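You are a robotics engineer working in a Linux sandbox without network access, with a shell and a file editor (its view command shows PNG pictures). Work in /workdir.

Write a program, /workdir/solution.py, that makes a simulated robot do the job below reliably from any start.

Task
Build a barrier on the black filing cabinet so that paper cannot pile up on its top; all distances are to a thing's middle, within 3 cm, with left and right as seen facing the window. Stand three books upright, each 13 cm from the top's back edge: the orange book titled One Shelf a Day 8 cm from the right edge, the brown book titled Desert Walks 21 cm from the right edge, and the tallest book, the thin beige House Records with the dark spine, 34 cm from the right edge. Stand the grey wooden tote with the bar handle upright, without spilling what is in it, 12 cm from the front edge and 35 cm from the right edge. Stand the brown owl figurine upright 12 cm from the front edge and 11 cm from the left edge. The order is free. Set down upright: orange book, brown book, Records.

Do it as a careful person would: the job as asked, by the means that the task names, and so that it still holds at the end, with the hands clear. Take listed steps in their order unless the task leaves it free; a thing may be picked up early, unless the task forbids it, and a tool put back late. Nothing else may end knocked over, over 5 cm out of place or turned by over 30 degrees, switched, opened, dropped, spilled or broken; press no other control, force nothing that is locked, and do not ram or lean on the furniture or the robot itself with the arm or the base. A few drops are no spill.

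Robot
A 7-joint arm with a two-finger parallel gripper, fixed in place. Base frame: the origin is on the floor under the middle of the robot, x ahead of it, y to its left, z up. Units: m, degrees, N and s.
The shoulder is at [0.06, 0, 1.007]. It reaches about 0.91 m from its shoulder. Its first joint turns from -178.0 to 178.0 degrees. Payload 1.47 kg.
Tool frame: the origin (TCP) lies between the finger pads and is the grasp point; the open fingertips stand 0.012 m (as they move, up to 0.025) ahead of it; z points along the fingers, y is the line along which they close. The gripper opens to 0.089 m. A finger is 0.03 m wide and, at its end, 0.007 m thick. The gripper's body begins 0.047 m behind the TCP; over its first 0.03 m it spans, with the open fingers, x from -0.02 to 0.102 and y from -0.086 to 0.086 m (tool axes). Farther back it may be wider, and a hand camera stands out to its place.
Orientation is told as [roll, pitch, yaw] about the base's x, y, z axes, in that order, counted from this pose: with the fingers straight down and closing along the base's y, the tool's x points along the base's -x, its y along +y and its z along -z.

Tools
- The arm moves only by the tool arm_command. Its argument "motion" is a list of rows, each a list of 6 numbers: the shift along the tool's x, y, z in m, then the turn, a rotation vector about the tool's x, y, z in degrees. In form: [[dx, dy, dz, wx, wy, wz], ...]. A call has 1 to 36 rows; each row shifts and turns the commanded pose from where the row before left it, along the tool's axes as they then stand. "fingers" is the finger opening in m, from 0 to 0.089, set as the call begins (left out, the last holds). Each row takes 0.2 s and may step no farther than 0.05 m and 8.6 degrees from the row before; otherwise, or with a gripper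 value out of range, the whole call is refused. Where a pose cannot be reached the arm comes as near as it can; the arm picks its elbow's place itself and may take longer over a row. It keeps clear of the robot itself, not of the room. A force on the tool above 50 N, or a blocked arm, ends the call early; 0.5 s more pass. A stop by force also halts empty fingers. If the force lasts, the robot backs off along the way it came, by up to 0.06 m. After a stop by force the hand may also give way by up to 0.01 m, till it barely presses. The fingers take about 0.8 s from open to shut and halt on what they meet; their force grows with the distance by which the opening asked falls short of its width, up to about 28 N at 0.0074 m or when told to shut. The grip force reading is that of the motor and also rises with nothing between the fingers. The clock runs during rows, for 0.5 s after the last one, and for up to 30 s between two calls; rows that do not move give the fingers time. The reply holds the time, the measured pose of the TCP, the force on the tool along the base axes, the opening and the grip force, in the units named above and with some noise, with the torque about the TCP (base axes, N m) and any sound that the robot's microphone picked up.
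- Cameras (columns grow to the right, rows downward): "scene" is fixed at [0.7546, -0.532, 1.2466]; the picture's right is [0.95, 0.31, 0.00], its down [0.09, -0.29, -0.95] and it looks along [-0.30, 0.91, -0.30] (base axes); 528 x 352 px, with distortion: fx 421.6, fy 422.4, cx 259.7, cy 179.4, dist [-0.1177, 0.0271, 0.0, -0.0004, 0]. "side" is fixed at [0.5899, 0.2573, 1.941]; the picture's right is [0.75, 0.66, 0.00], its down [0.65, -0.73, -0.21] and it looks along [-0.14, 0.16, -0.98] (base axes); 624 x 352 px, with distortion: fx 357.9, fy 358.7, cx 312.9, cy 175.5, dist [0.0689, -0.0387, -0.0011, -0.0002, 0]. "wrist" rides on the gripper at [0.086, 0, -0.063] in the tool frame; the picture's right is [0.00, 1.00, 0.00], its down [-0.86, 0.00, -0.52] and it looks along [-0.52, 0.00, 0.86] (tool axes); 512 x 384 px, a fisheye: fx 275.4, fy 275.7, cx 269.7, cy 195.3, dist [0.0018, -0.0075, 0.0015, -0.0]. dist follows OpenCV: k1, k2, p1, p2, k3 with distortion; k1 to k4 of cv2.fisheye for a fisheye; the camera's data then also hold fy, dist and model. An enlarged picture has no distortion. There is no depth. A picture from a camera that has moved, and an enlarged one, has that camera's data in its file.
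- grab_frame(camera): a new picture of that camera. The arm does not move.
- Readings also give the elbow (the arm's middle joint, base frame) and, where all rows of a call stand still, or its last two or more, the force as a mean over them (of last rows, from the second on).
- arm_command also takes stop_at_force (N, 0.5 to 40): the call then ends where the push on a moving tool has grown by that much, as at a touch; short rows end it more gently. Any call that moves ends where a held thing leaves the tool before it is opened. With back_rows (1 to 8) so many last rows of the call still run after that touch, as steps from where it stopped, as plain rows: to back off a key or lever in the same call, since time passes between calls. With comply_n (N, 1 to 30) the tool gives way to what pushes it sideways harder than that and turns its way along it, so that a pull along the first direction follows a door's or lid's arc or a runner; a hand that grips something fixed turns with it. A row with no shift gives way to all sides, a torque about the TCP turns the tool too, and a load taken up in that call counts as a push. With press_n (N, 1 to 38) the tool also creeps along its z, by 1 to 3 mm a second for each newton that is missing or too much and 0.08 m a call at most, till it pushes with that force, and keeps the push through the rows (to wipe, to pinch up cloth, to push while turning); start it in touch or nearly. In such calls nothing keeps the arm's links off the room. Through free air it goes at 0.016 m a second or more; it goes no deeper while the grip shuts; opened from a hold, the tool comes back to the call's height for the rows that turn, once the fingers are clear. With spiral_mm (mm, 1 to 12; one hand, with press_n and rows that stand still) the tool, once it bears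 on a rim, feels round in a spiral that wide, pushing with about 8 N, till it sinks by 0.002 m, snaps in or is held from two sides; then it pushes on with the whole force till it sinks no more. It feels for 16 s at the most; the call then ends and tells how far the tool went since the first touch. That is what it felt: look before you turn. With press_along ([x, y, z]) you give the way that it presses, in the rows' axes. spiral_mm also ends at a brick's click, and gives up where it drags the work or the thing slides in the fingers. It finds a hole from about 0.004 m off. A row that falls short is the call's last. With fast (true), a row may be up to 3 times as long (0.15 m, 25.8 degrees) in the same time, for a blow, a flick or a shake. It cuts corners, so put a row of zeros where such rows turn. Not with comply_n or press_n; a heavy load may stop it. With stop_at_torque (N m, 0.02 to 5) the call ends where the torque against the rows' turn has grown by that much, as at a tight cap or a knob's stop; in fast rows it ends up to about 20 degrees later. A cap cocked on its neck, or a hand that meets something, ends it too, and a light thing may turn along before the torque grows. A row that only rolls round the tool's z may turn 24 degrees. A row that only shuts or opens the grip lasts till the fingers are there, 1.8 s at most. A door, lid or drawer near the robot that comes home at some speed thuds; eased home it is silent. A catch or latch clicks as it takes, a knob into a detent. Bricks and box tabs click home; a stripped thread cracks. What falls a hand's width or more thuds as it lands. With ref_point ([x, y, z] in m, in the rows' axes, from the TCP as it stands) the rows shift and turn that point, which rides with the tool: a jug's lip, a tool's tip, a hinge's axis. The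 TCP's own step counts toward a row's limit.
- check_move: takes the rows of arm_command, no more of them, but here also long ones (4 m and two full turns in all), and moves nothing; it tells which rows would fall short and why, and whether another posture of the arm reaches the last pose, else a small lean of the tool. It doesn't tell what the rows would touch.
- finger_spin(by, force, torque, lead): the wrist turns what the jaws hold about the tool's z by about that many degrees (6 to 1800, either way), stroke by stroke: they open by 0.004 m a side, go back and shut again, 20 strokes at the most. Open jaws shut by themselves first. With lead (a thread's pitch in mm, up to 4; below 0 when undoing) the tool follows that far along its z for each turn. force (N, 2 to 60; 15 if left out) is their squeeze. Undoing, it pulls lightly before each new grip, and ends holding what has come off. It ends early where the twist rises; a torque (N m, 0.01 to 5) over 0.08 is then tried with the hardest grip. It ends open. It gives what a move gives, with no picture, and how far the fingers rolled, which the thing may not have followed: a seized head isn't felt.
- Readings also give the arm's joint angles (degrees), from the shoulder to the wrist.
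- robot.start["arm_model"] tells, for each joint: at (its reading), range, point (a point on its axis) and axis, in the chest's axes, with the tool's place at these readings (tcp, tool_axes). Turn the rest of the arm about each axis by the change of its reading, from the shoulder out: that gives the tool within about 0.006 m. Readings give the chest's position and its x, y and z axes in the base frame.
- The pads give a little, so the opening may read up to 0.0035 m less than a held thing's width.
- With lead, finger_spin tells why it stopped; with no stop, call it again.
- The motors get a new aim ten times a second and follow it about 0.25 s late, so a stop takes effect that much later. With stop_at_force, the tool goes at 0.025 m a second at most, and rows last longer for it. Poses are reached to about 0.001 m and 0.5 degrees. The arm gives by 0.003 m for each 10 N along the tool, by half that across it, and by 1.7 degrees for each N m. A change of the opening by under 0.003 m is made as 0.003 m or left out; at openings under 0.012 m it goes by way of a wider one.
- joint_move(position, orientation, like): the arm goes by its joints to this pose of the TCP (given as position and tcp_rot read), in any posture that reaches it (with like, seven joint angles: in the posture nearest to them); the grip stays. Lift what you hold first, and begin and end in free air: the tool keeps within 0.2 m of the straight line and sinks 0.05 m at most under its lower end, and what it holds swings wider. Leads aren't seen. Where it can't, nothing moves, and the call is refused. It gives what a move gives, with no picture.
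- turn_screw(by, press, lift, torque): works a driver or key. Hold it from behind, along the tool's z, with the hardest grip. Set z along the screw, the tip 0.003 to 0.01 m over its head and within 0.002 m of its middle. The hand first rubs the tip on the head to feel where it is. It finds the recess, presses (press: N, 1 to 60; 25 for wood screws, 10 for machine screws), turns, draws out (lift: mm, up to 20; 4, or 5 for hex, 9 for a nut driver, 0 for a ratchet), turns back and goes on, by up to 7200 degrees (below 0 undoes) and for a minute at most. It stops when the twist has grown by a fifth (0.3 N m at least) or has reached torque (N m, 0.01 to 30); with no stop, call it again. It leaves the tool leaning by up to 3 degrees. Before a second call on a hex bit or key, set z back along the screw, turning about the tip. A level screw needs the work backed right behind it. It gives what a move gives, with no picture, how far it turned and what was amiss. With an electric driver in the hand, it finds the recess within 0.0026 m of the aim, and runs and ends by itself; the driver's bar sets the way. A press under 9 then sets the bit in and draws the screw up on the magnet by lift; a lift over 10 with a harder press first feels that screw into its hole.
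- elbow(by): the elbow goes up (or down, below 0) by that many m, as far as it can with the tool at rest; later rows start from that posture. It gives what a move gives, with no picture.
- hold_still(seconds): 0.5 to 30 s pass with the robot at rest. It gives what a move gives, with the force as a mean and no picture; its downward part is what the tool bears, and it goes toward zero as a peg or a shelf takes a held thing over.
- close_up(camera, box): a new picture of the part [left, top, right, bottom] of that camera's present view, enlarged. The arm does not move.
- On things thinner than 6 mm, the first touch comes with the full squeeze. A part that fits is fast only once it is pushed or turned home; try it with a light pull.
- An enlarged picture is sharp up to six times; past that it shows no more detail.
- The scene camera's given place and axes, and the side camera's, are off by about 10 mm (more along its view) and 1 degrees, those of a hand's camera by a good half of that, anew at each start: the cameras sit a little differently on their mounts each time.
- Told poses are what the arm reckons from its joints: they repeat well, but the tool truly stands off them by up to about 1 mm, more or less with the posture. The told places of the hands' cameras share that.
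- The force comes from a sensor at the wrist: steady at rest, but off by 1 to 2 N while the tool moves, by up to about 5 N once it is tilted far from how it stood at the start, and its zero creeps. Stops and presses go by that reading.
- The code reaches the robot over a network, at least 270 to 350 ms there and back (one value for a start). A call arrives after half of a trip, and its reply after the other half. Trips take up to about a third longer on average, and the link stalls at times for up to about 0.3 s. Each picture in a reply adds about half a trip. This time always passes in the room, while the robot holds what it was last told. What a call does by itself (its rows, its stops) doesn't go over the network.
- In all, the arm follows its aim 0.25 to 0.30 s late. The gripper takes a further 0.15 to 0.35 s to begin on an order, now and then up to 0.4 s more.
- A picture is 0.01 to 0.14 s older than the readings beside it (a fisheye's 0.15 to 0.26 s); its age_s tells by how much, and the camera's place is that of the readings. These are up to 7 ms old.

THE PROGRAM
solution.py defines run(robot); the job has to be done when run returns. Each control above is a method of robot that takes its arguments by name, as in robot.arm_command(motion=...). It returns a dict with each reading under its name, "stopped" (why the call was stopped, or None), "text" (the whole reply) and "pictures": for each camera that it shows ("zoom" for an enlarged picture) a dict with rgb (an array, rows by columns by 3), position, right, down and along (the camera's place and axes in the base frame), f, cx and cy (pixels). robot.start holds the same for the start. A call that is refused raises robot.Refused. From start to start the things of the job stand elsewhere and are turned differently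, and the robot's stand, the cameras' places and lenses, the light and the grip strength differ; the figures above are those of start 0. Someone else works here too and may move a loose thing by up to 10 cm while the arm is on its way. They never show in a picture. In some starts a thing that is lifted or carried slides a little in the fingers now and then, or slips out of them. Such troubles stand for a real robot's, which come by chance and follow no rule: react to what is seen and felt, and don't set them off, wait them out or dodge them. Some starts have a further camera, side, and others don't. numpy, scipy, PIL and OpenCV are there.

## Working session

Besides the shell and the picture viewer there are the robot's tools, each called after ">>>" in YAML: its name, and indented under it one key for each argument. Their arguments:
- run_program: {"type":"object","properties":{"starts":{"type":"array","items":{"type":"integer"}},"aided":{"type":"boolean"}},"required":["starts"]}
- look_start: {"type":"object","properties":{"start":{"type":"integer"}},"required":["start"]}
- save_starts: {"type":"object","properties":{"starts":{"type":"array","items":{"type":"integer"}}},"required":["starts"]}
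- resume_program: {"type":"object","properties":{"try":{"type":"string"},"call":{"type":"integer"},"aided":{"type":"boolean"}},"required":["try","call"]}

Start 0 reads:
clock: 0.0
position: [0.3873, 0.0554, 1.1386]
tcp_rot: [0.0, 0.1, 0.0]
force: [0.0, 0.0, 0.0]
ft_torque: [0.0, 0.0, 0.0]
opening: 0.0888
grasp_force: 0.2
joint angles: [69.7, -38.1, -37.9, 112.4, -22.4, 98.8, -145.3]
elbow: [0.0389, -0.1501, 1.2629]
chest position: [-0.0001, -0.0001, 1.0071]
chest axes: [[1.0, 0.0004, 0.0], [-0.0004, 1.0, 0.0], [0.0, 0.0, 1.0]]
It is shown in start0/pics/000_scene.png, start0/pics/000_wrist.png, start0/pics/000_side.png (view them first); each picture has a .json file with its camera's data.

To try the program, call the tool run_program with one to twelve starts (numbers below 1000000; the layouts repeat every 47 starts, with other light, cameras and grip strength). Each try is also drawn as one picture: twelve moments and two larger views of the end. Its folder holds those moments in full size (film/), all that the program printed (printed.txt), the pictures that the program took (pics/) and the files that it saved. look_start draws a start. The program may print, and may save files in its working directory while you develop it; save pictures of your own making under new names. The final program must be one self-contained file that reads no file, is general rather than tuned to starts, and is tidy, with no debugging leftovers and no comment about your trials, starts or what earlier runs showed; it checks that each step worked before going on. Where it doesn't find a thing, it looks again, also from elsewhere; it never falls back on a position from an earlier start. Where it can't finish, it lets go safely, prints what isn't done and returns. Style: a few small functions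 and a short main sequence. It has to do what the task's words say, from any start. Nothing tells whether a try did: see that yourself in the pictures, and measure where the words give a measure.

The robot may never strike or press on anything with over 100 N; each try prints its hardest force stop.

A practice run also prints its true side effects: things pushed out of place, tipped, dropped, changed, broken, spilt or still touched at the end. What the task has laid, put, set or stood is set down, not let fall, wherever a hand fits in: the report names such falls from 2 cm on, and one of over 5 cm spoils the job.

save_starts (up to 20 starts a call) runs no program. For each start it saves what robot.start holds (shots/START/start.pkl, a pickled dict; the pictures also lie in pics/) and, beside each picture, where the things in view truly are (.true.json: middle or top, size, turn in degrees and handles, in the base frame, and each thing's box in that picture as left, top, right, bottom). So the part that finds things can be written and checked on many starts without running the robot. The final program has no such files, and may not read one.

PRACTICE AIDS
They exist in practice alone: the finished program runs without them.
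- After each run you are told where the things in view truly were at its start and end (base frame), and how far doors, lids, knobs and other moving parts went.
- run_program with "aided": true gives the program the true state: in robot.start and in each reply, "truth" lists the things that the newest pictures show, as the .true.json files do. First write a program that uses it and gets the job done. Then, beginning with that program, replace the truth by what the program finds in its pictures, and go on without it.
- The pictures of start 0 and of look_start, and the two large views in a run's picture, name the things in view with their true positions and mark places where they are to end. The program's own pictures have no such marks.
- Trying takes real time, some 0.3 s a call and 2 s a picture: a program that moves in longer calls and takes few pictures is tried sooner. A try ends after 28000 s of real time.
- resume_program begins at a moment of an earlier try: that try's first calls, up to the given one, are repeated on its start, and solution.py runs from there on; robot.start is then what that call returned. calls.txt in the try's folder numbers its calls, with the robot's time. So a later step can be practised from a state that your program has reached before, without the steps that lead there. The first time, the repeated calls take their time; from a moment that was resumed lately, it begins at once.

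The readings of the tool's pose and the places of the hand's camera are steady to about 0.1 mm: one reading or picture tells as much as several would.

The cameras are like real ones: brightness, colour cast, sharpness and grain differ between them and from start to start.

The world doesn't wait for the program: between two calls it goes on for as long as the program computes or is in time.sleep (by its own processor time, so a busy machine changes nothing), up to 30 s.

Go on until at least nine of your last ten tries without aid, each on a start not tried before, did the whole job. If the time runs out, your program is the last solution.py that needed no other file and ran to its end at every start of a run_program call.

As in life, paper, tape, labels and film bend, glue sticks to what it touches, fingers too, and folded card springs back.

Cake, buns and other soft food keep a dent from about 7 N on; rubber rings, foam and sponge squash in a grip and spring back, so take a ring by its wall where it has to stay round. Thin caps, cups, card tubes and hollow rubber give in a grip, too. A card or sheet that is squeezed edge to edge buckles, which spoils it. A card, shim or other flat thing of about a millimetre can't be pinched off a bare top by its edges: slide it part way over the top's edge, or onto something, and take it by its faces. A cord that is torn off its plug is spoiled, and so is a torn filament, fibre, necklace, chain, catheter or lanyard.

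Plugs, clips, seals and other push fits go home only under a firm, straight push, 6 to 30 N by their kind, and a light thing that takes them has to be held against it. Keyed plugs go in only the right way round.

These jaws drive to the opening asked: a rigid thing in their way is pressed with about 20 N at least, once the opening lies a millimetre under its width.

```bash
cd /workdir; ls -laR . | head -50; cat start0/pics/*.json; nproc; free -g; python3 -c "import cv2, scipy, numpy; print(cv2.__version__, scipy.__version__, numpy.__version__)"; pip list 2>/dev/null
```

```text
.:
total 16
drwxr-xr-x  4 agent agent 4096 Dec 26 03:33 .
drwxr-xr-x 22 root  root  4096 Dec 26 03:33 ..
drwxr-xr-x  2 agent agent 4096 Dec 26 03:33 pics
drwxr-xr-x  3 agent agent 4096 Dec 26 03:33 start0

./pics:
total 8
drwxr-xr-x 2 agent agent 4096 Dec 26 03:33 .
drwxr-xr-x 4 agent agent 4096 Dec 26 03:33 ..

./start0:
total 12
drwxr-xr-x 3 agent agent 4096 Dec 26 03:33 .
drwxr-xr-x 4 agent agent 4096 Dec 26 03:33 ..
drwxr-xr-x 2 agent agent 4096 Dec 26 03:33 pics

./start0/pics:
total 932
drwxr-xr-x 2 agent agent   4096 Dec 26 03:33 .
drwxr-xr-x 3 agent agent   4096 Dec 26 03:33 ..
-rw-r--r-- 1 agent agent    273 Jan  1  1970 000_scene.json
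-rw-r--r-- 1 agent agent 295920 Jan  1  1970 000_scene.png
-rw-r--r-- 1 agent agent    276 Jan  1  1970 000_side.json
-rw-r--r-- 1 agent agent 356283 Jan  1  1970 000_side.png
-rw-r--r-- 1 agent agent    266 Jan  1  1970 000_wrist.json
-rw-r--r-- 1 agent agent 275618 Jan  1  1970 000_wrist.png
{"position": [0.7546, -0.532, 1.2466], "right": [0.9503, 0.3113, 0.0], "down": [0.0946, -0.2886, -0.9528], "along": [-0.2966, 0.9054, -0.3037], "f": 421.6, "cx": 259.7, "cy": 179.4, "fy": 422.4, "dist": [-0.1177, 0.0271, 0.0, -0.0004, 0], "model": "radial", "age_s": 0.108}{"position": [0.5899, 0.2573, 1.941], "right": [0.7496, 0.6619, 0.0], "down": [0.6466, -0.7322, -0.2139], "along": [-0.1416, 0.1603, -0.9769], "f": 357.9, "cx": 312.9, "cy": 175.5, "fy": 358.7, "dist": [0.0689, -0.0387, -0.0011, -0.0002, 0], "model": "radial", "age_s": 0.099}{"position": [0.3019, 0.0554, 1.2015], "right": [-0.0009, 1.0, 0.0014], "down": [0.8573, 0.0, 0.5148], "along": [0.5148, 0.0016, -0.8573], "f": 275.4, "cx": 269.7, "cy": 195.3, "fy": 275.7, "dist": [0.0018, -0.0075, 0.0015, -0.0], "model": "fisheye", "age_s": 0.174}2
               total        used        free      shared  buff/cache   available
Mem:               3           0           3           0           0           3
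Swap:              0           0           0
4.12.0 1.16.1 2.3.5
```

View /workdir/start0/pics/000_scene.png

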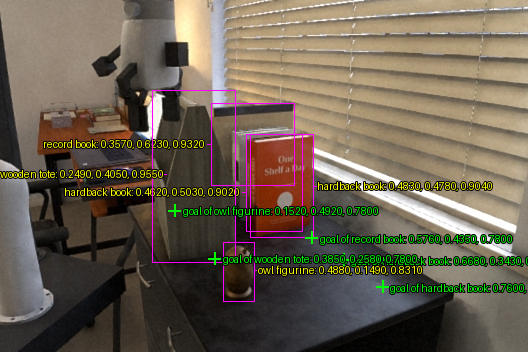

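View /workdir/start0/pics/000_wrist.png

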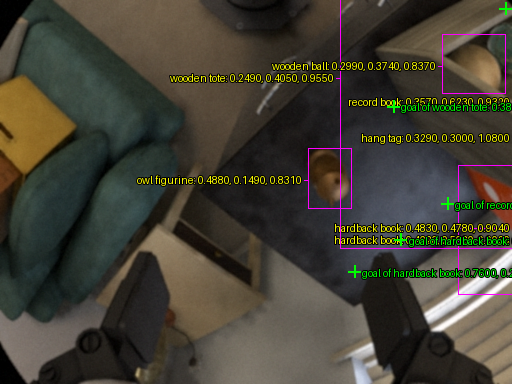

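View /workdir/start0/pics/000_side.png

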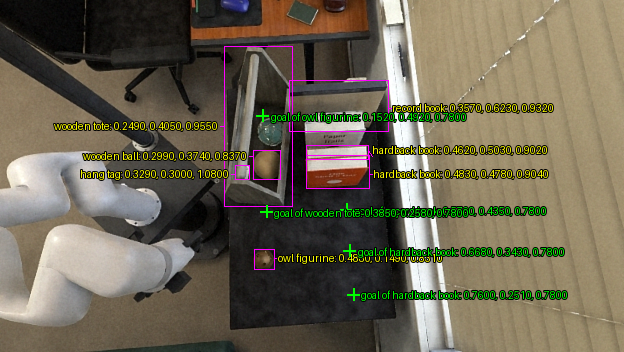

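>>> save_starts:
  starts: [0,1,2,3,4,5,6,7,8,9,10,11,12,13,14,15,16,17,18,19]

```text
shots/0: start.pkl, pics/000_scene.true.json, pics/000_wrist.true.json, pics/000_side.true.json
shots/1: start.pkl, pics/000_scene.true.json, pics/000_wrist.true.json, pics/000_side.true.json
shots/2: start.pkl, pics/000_scene.true.json, pics/000_wrist.true.json, pics/000_side.true.json
shots/3: start.pkl, pics/000_scene.true.json, pics/000_wrist.true.json, pics/000_side.true.json
shots/4: start.pkl, pics/000_scene.true.json, pics/000_wrist.true.json, pics/000_side.true.json
start 5: the simulator could not run this start; take another
shots/6: start.pkl, pics/000_scene.true.json, pics/000_wrist.true.json, pics/000_side.true.json
shots/7: start.pkl, pics/000_scene.true.json, pics/000_wrist.true.json, pics/000_side.true.json
shots/8: start.pkl, pics/000_scene.true.json, pics/000_wrist.true.json, pics/000_side.true.json
shots/9: start.pkl, pics/000_scene.true.json, pics/000_wrist.true.json, pics/000_side.true.json
shots/10: start.pkl, pics/000_scene.true.json, pics/000_wrist.true.json, pics/000_side.true.json
shots/11: start.pkl, pics/000_scene.true.json, pics/000_wrist.true.json, pics/000_side.true.json
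shots/12: start.pkl, pics/000_scene.true.json, pics/000_wrist.true.json, pics/000_side.true.json
shots/13: start.pkl, pics/000_scene.true.json, pics/000_wrist.true.json, pics/000_side.true.json
shots/14: start.pkl, pics/000_scene.true.json, pics/000_wrist.true.json, pics/000_side.true.json
shots/15: start.pkl, pics/000_scene.true.json, pics/000_wrist.true.json, pics/000_side.true.json
shots/16: start.pkl, pics/000_scene.true.json, pics/000_wrist.true.json, pics/000_side.true.json
start 17: the simulator could not run this start; take another
shots/18: start.pkl, pics/000_scene.true.json, pics/000_wrist.true.json, pics/000_side.true.json
shots/19: start.pkl, pics/000_scene.true.json, pics/000_wrist.true.json, pics/000_side.true.json
```

```bash
cd /workdir; ls -R shots/0; cat shots/0/pics/000_side.true.json; echo; python3 -c "
import pickle
d=pickle.load(open('shots/0/start.pkl','rb'))
for k,v in d.items():
    if k=='pictures':
        for c,p in v.items():
            print(c,{a:(b.shape if a=='rgb' else b) for a,b in p.items()})
    else: print(k,':',v)
"
```

```text
shots/0:
pics
start.pkl

shots/0/pics:
000_scene.json
000_scene.png
000_scene.true.json
000_side.json
000_side.png
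000_side.true.json
000_wrist.json
000_wrist.png
000_wrist.true.json
{"time_s": 0.0, "things": [{"name": "hardback book", "centre": [0.483, 0.478, 0.904], "size": [0.034, 0.165, 0.248], "yaw": -45.0, "tilt": 0, "foot_top_z": [0.78, 1.028], "box": [306, 155, 369, 188]}, {"name": "filing cabinet top", "top": [0.449, 0.386, 0.78], "size": [0.76, 0.48], "yaw": -45.0}, {"name": "hardback book", "centre": [0.462, 0.503, 0.902], "size": [0.028, 0.165, 0.244], "yaw": -45.0, "tilt": 0, "foot_top_z": [0.78, 1.024], "box": [306, 145, 368, 159]}, {"name": "record book", "centre": [0.357, 0.623, 0.932], "size": [0.021, 0.255, 0.305], "yaw": -45.0, "tilt": 0, "foot_top_z": [0.78, 1.085], "box": [289, 80, 388, 131]}, {"name": "wooden tote", "centre": [0.249, 0.405, 0.955], "size": [0.35, 0.155, 0.35], "yaw": -53.0, "tilt": 0, "foot_top_z": [0.78, 1.13], "handles": [[0.249, 0.405, 1.115]], "box": [224, 46, 292, 206]}, {"name": "owl figurine", "centre": [0.488, 0.149, 0.831], "size": [0.06, 0.06, 0.102], "yaw": 170.0, "tilt": 0, "foot_top_z": [0.78, 0.882], "box": [254, 249, 274, 269]}, {"name": "hang tag", "centre": [0.329, 0.3, 1.08], "moves": "turns", "axis": [0.6, -0.8, 0.0], "pivot": [0.329, 0.3, 1.115], "now": 0.0, "shut_open": [-80.0, 80.0], "box": [235, 165, 249, 179]}, {"name": "wooden ball", "centre": [0.299, 0.374, 0.837], "size": [0.094, 0.094, 0.094], "yaw": -15.0, "tilt": 18, "foot_top_z": [0.772, 0.902], "box": [253, 150, 280, 179]}]}
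stopped : None
text : clock: 0.0
position: [0.3873, 0.0554, 1.1386]
tcp_rot: [0.0, 0.1, 0.0]
force: [0.0, 0.0, 0.0]
ft_torque: [0.0, 0.0, 0.0]
opening: 0.0888
grasp_force: 0.2
joint angles: [69.7, -38.1, -37.9, 112.4, -22.4, 98.8, -145.3]
elbow: [0.0389, -0.1501, 1.2629]
chest position: [-0.0001, -0.0001, 1.0071]
chest axes: [[1.0, 0.0004, 0.0], [-0.0004, 1.0, 0.0], [0.0, 0.0, 1.0]]
clock : 0.0
position : [0.3873, 0.0554, 1.1386]
tcp_rot : [0.0, 0.1, 0.0]
force : [0.0, 0.0, 0.0]
ft_torque : [0.0, 0.0, 0.0]
opening : 0.0888
grasp_force : 0.2
joint angles : [69.7, -38.1, -37.9, 112.4, -22.4, 98.8, -145.3]
elbow : [0.0389, -0.1501, 1.2629]
chest position : [-0.0001, -0.0001, 1.0071]
chest axes : [[1.0, 0.0004, 0.0], [-0.0004, 1.0, 0.0], [0.0, 0.0, 1.0]]
scene {'position': array([ 0.7546, -0.532 ,  1.2466]), 'right': array([0.9503, 0.3113, 0.    ]), 'down': array([ 0.0946, -0.2886, -0.9528]), 'along': array([-0.2966,  0.9054, -0.3037]), 'f': 421.6, 'cx': 259.7, 'cy': 179.4, 'fy': 422.4, 'dist': array([-0.1177,  0.0271,  0.    , -0.0004,  0.    ]), 'model': 'radial', 'age_s': 0.108, 'rgb': (352, 528, 3)}
wrist {'position': array([0.3019, 0.0554, 1.2015]), 'right': array([-9.0e-04,  1.0e+00,  1.4e-03]), 'down': array([0.8573, 0.    , 0.5148]), 'along': array([ 0.5148,  0.0016, -0.8573]), 'f': 275.4, 'cx': 269.7, 'cy': 195.3, 'fy': 275.7, 'dist': array([ 0.0018, -0.0075,  0.0015, -0.    ]), 'model': 'fisheye', 'age_s': 0.174, 'rgb': (384, 512, 3)}
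side {'position': array([0.5899, 0.2573, 1.941 ]), 'right': array([0.7496, 0.6619, 0.    ]), 'down': array([ 0.6466, -0.7322, -0.2139]), 'along': array([-0.1416,  0.1603, -0.9769]), 'f': 357.9, 'cx': 312.9, 'cy': 175.5, 'fy': 358.7, 'dist': array([ 0.0689, -0.0387, -0.0011, -0.0002,  0.    ]), 'model': 'radial', 'age_s': 0.099, 'rgb': (352, 624, 3)}
arm_model : {'at': [69.73, -38.11, -37.87, 112.38, -22.44, 98.75, -145.3], 'range': [[-175.0, 175.0], [-116.0, 118.0], [-175.0, 175.0], [-3.0, 181.0], [-175.0, 175.0], [-95.0, 178.0], [-175.0, 175.0]], 'point': [[0.06, 0.0, 0.0], [0.06, 0.0, 0.0], [-0.0026, -0.1696, 0.2305], [0.0389, -0.1502, 0.2561], [0.3253, 0.0119, 0.3786], [0.3253, 0.0119, 0.3786], [0.3876, 0.0552, 0.2815]], 'axis': [[0.0, 0.0, 1.0], [-0.9381, 0.3465, 0.0], [-0.2138, -0.5789, 0.7868], [-0.5732, 0.7266, 0.3789], [0.8129, 0.5626, 0.1509], [-0.5693, 0.8221, 0.0017], [-0.002, 0.0006, -1.0]], 'slides': [False, False, False, False, False, False, False], 'tcp': [0.3873, 0.0553, 0.1317], 'tool_axes': [[-1.0, 0.0, 0.002], [0.0, 1.0, 0.0006], [-0.002, 0.0006, -1.0]]}
```

>>> save_starts:
  starts: [20,21,22,23,24,25,26,27,28,29,30,31,32,33,34,35,36,37,38,39]

```text
shots/20: start.pkl, pics/000_scene.true.json, pics/000_wrist.true.json, pics/000_side.true.json
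shots/21: start.pkl, pics/000_scene.true.json, pics/000_wrist.true.json, pics/000_side.true.json
shots/22: start.pkl, pics/000_scene.true.json, pics/000_wrist.true.json, pics/000_side.true.json
shots/23: start.pkl, pics/000_scene.true.json, pics/000_wrist.true.json, pics/000_side.true.json
shots/24: start.pkl, pics/000_scene.true.json, pics/000_wrist.true.json, pics/000_side.true.json
shots/25: start.pkl, pics/000_scene.true.json, pics/000_wrist.true.json, pics/000_side.true.json
shots/26: start.pkl, pics/000_scene.true.json, pics/000_wrist.true.json, pics/000_side.true.json
shots/27: start.pkl, pics/000_scene.true.json, pics/000_wrist.true.json, pics/000_side.true.json
shots/28: start.pkl, pics/000_scene.true.json, pics/000_wrist.true.json, pics/000_side.true.json
shots/29: start.pkl, pics/000_scene.true.json, pics/000_wrist.true.json, pics/000_side.true.json
shots/30: start.pkl, pics/000_scene.true.json, pics/000_wrist.true.json, pics/000_side.true.json
shots/31: start.pkl, pics/000_scene.true.json, pics/000_wrist.true.json, pics/000_side.true.json
shots/32: start.pkl, pics/000_scene.true.json, pics/000_wrist.true.json, pics/000_side.true.json
shots/33: start.pkl, pics/000_scene.true.json, pics/000_wrist.true.json, pics/000_side.true.json
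shots/34: start.pkl, pics/000_scene.true.json, pics/000_wrist.true.json, pics/000_side.true.json
shots/35: start.pkl, pics/000_scene.true.json, pics/000_wrist.true.json, pics/000_side.true.json
shots/36: start.pkl, pics/000_scene.true.json, pics/000_wrist.true.json, pics/000_side.true.json
shots/37: start.pkl, pics/000_scene.true.json, pics/000_wrist.true.json, pics/000_side.true.json
shots/38: start.pkl, pics/000_scene.true.json, pics/000_wrist.true.json, pics/000_side.true.json
shots/39: start.pkl, pics/000_scene.true.json, pics/000_wrist.true.json, pics/000_side.true.json
```

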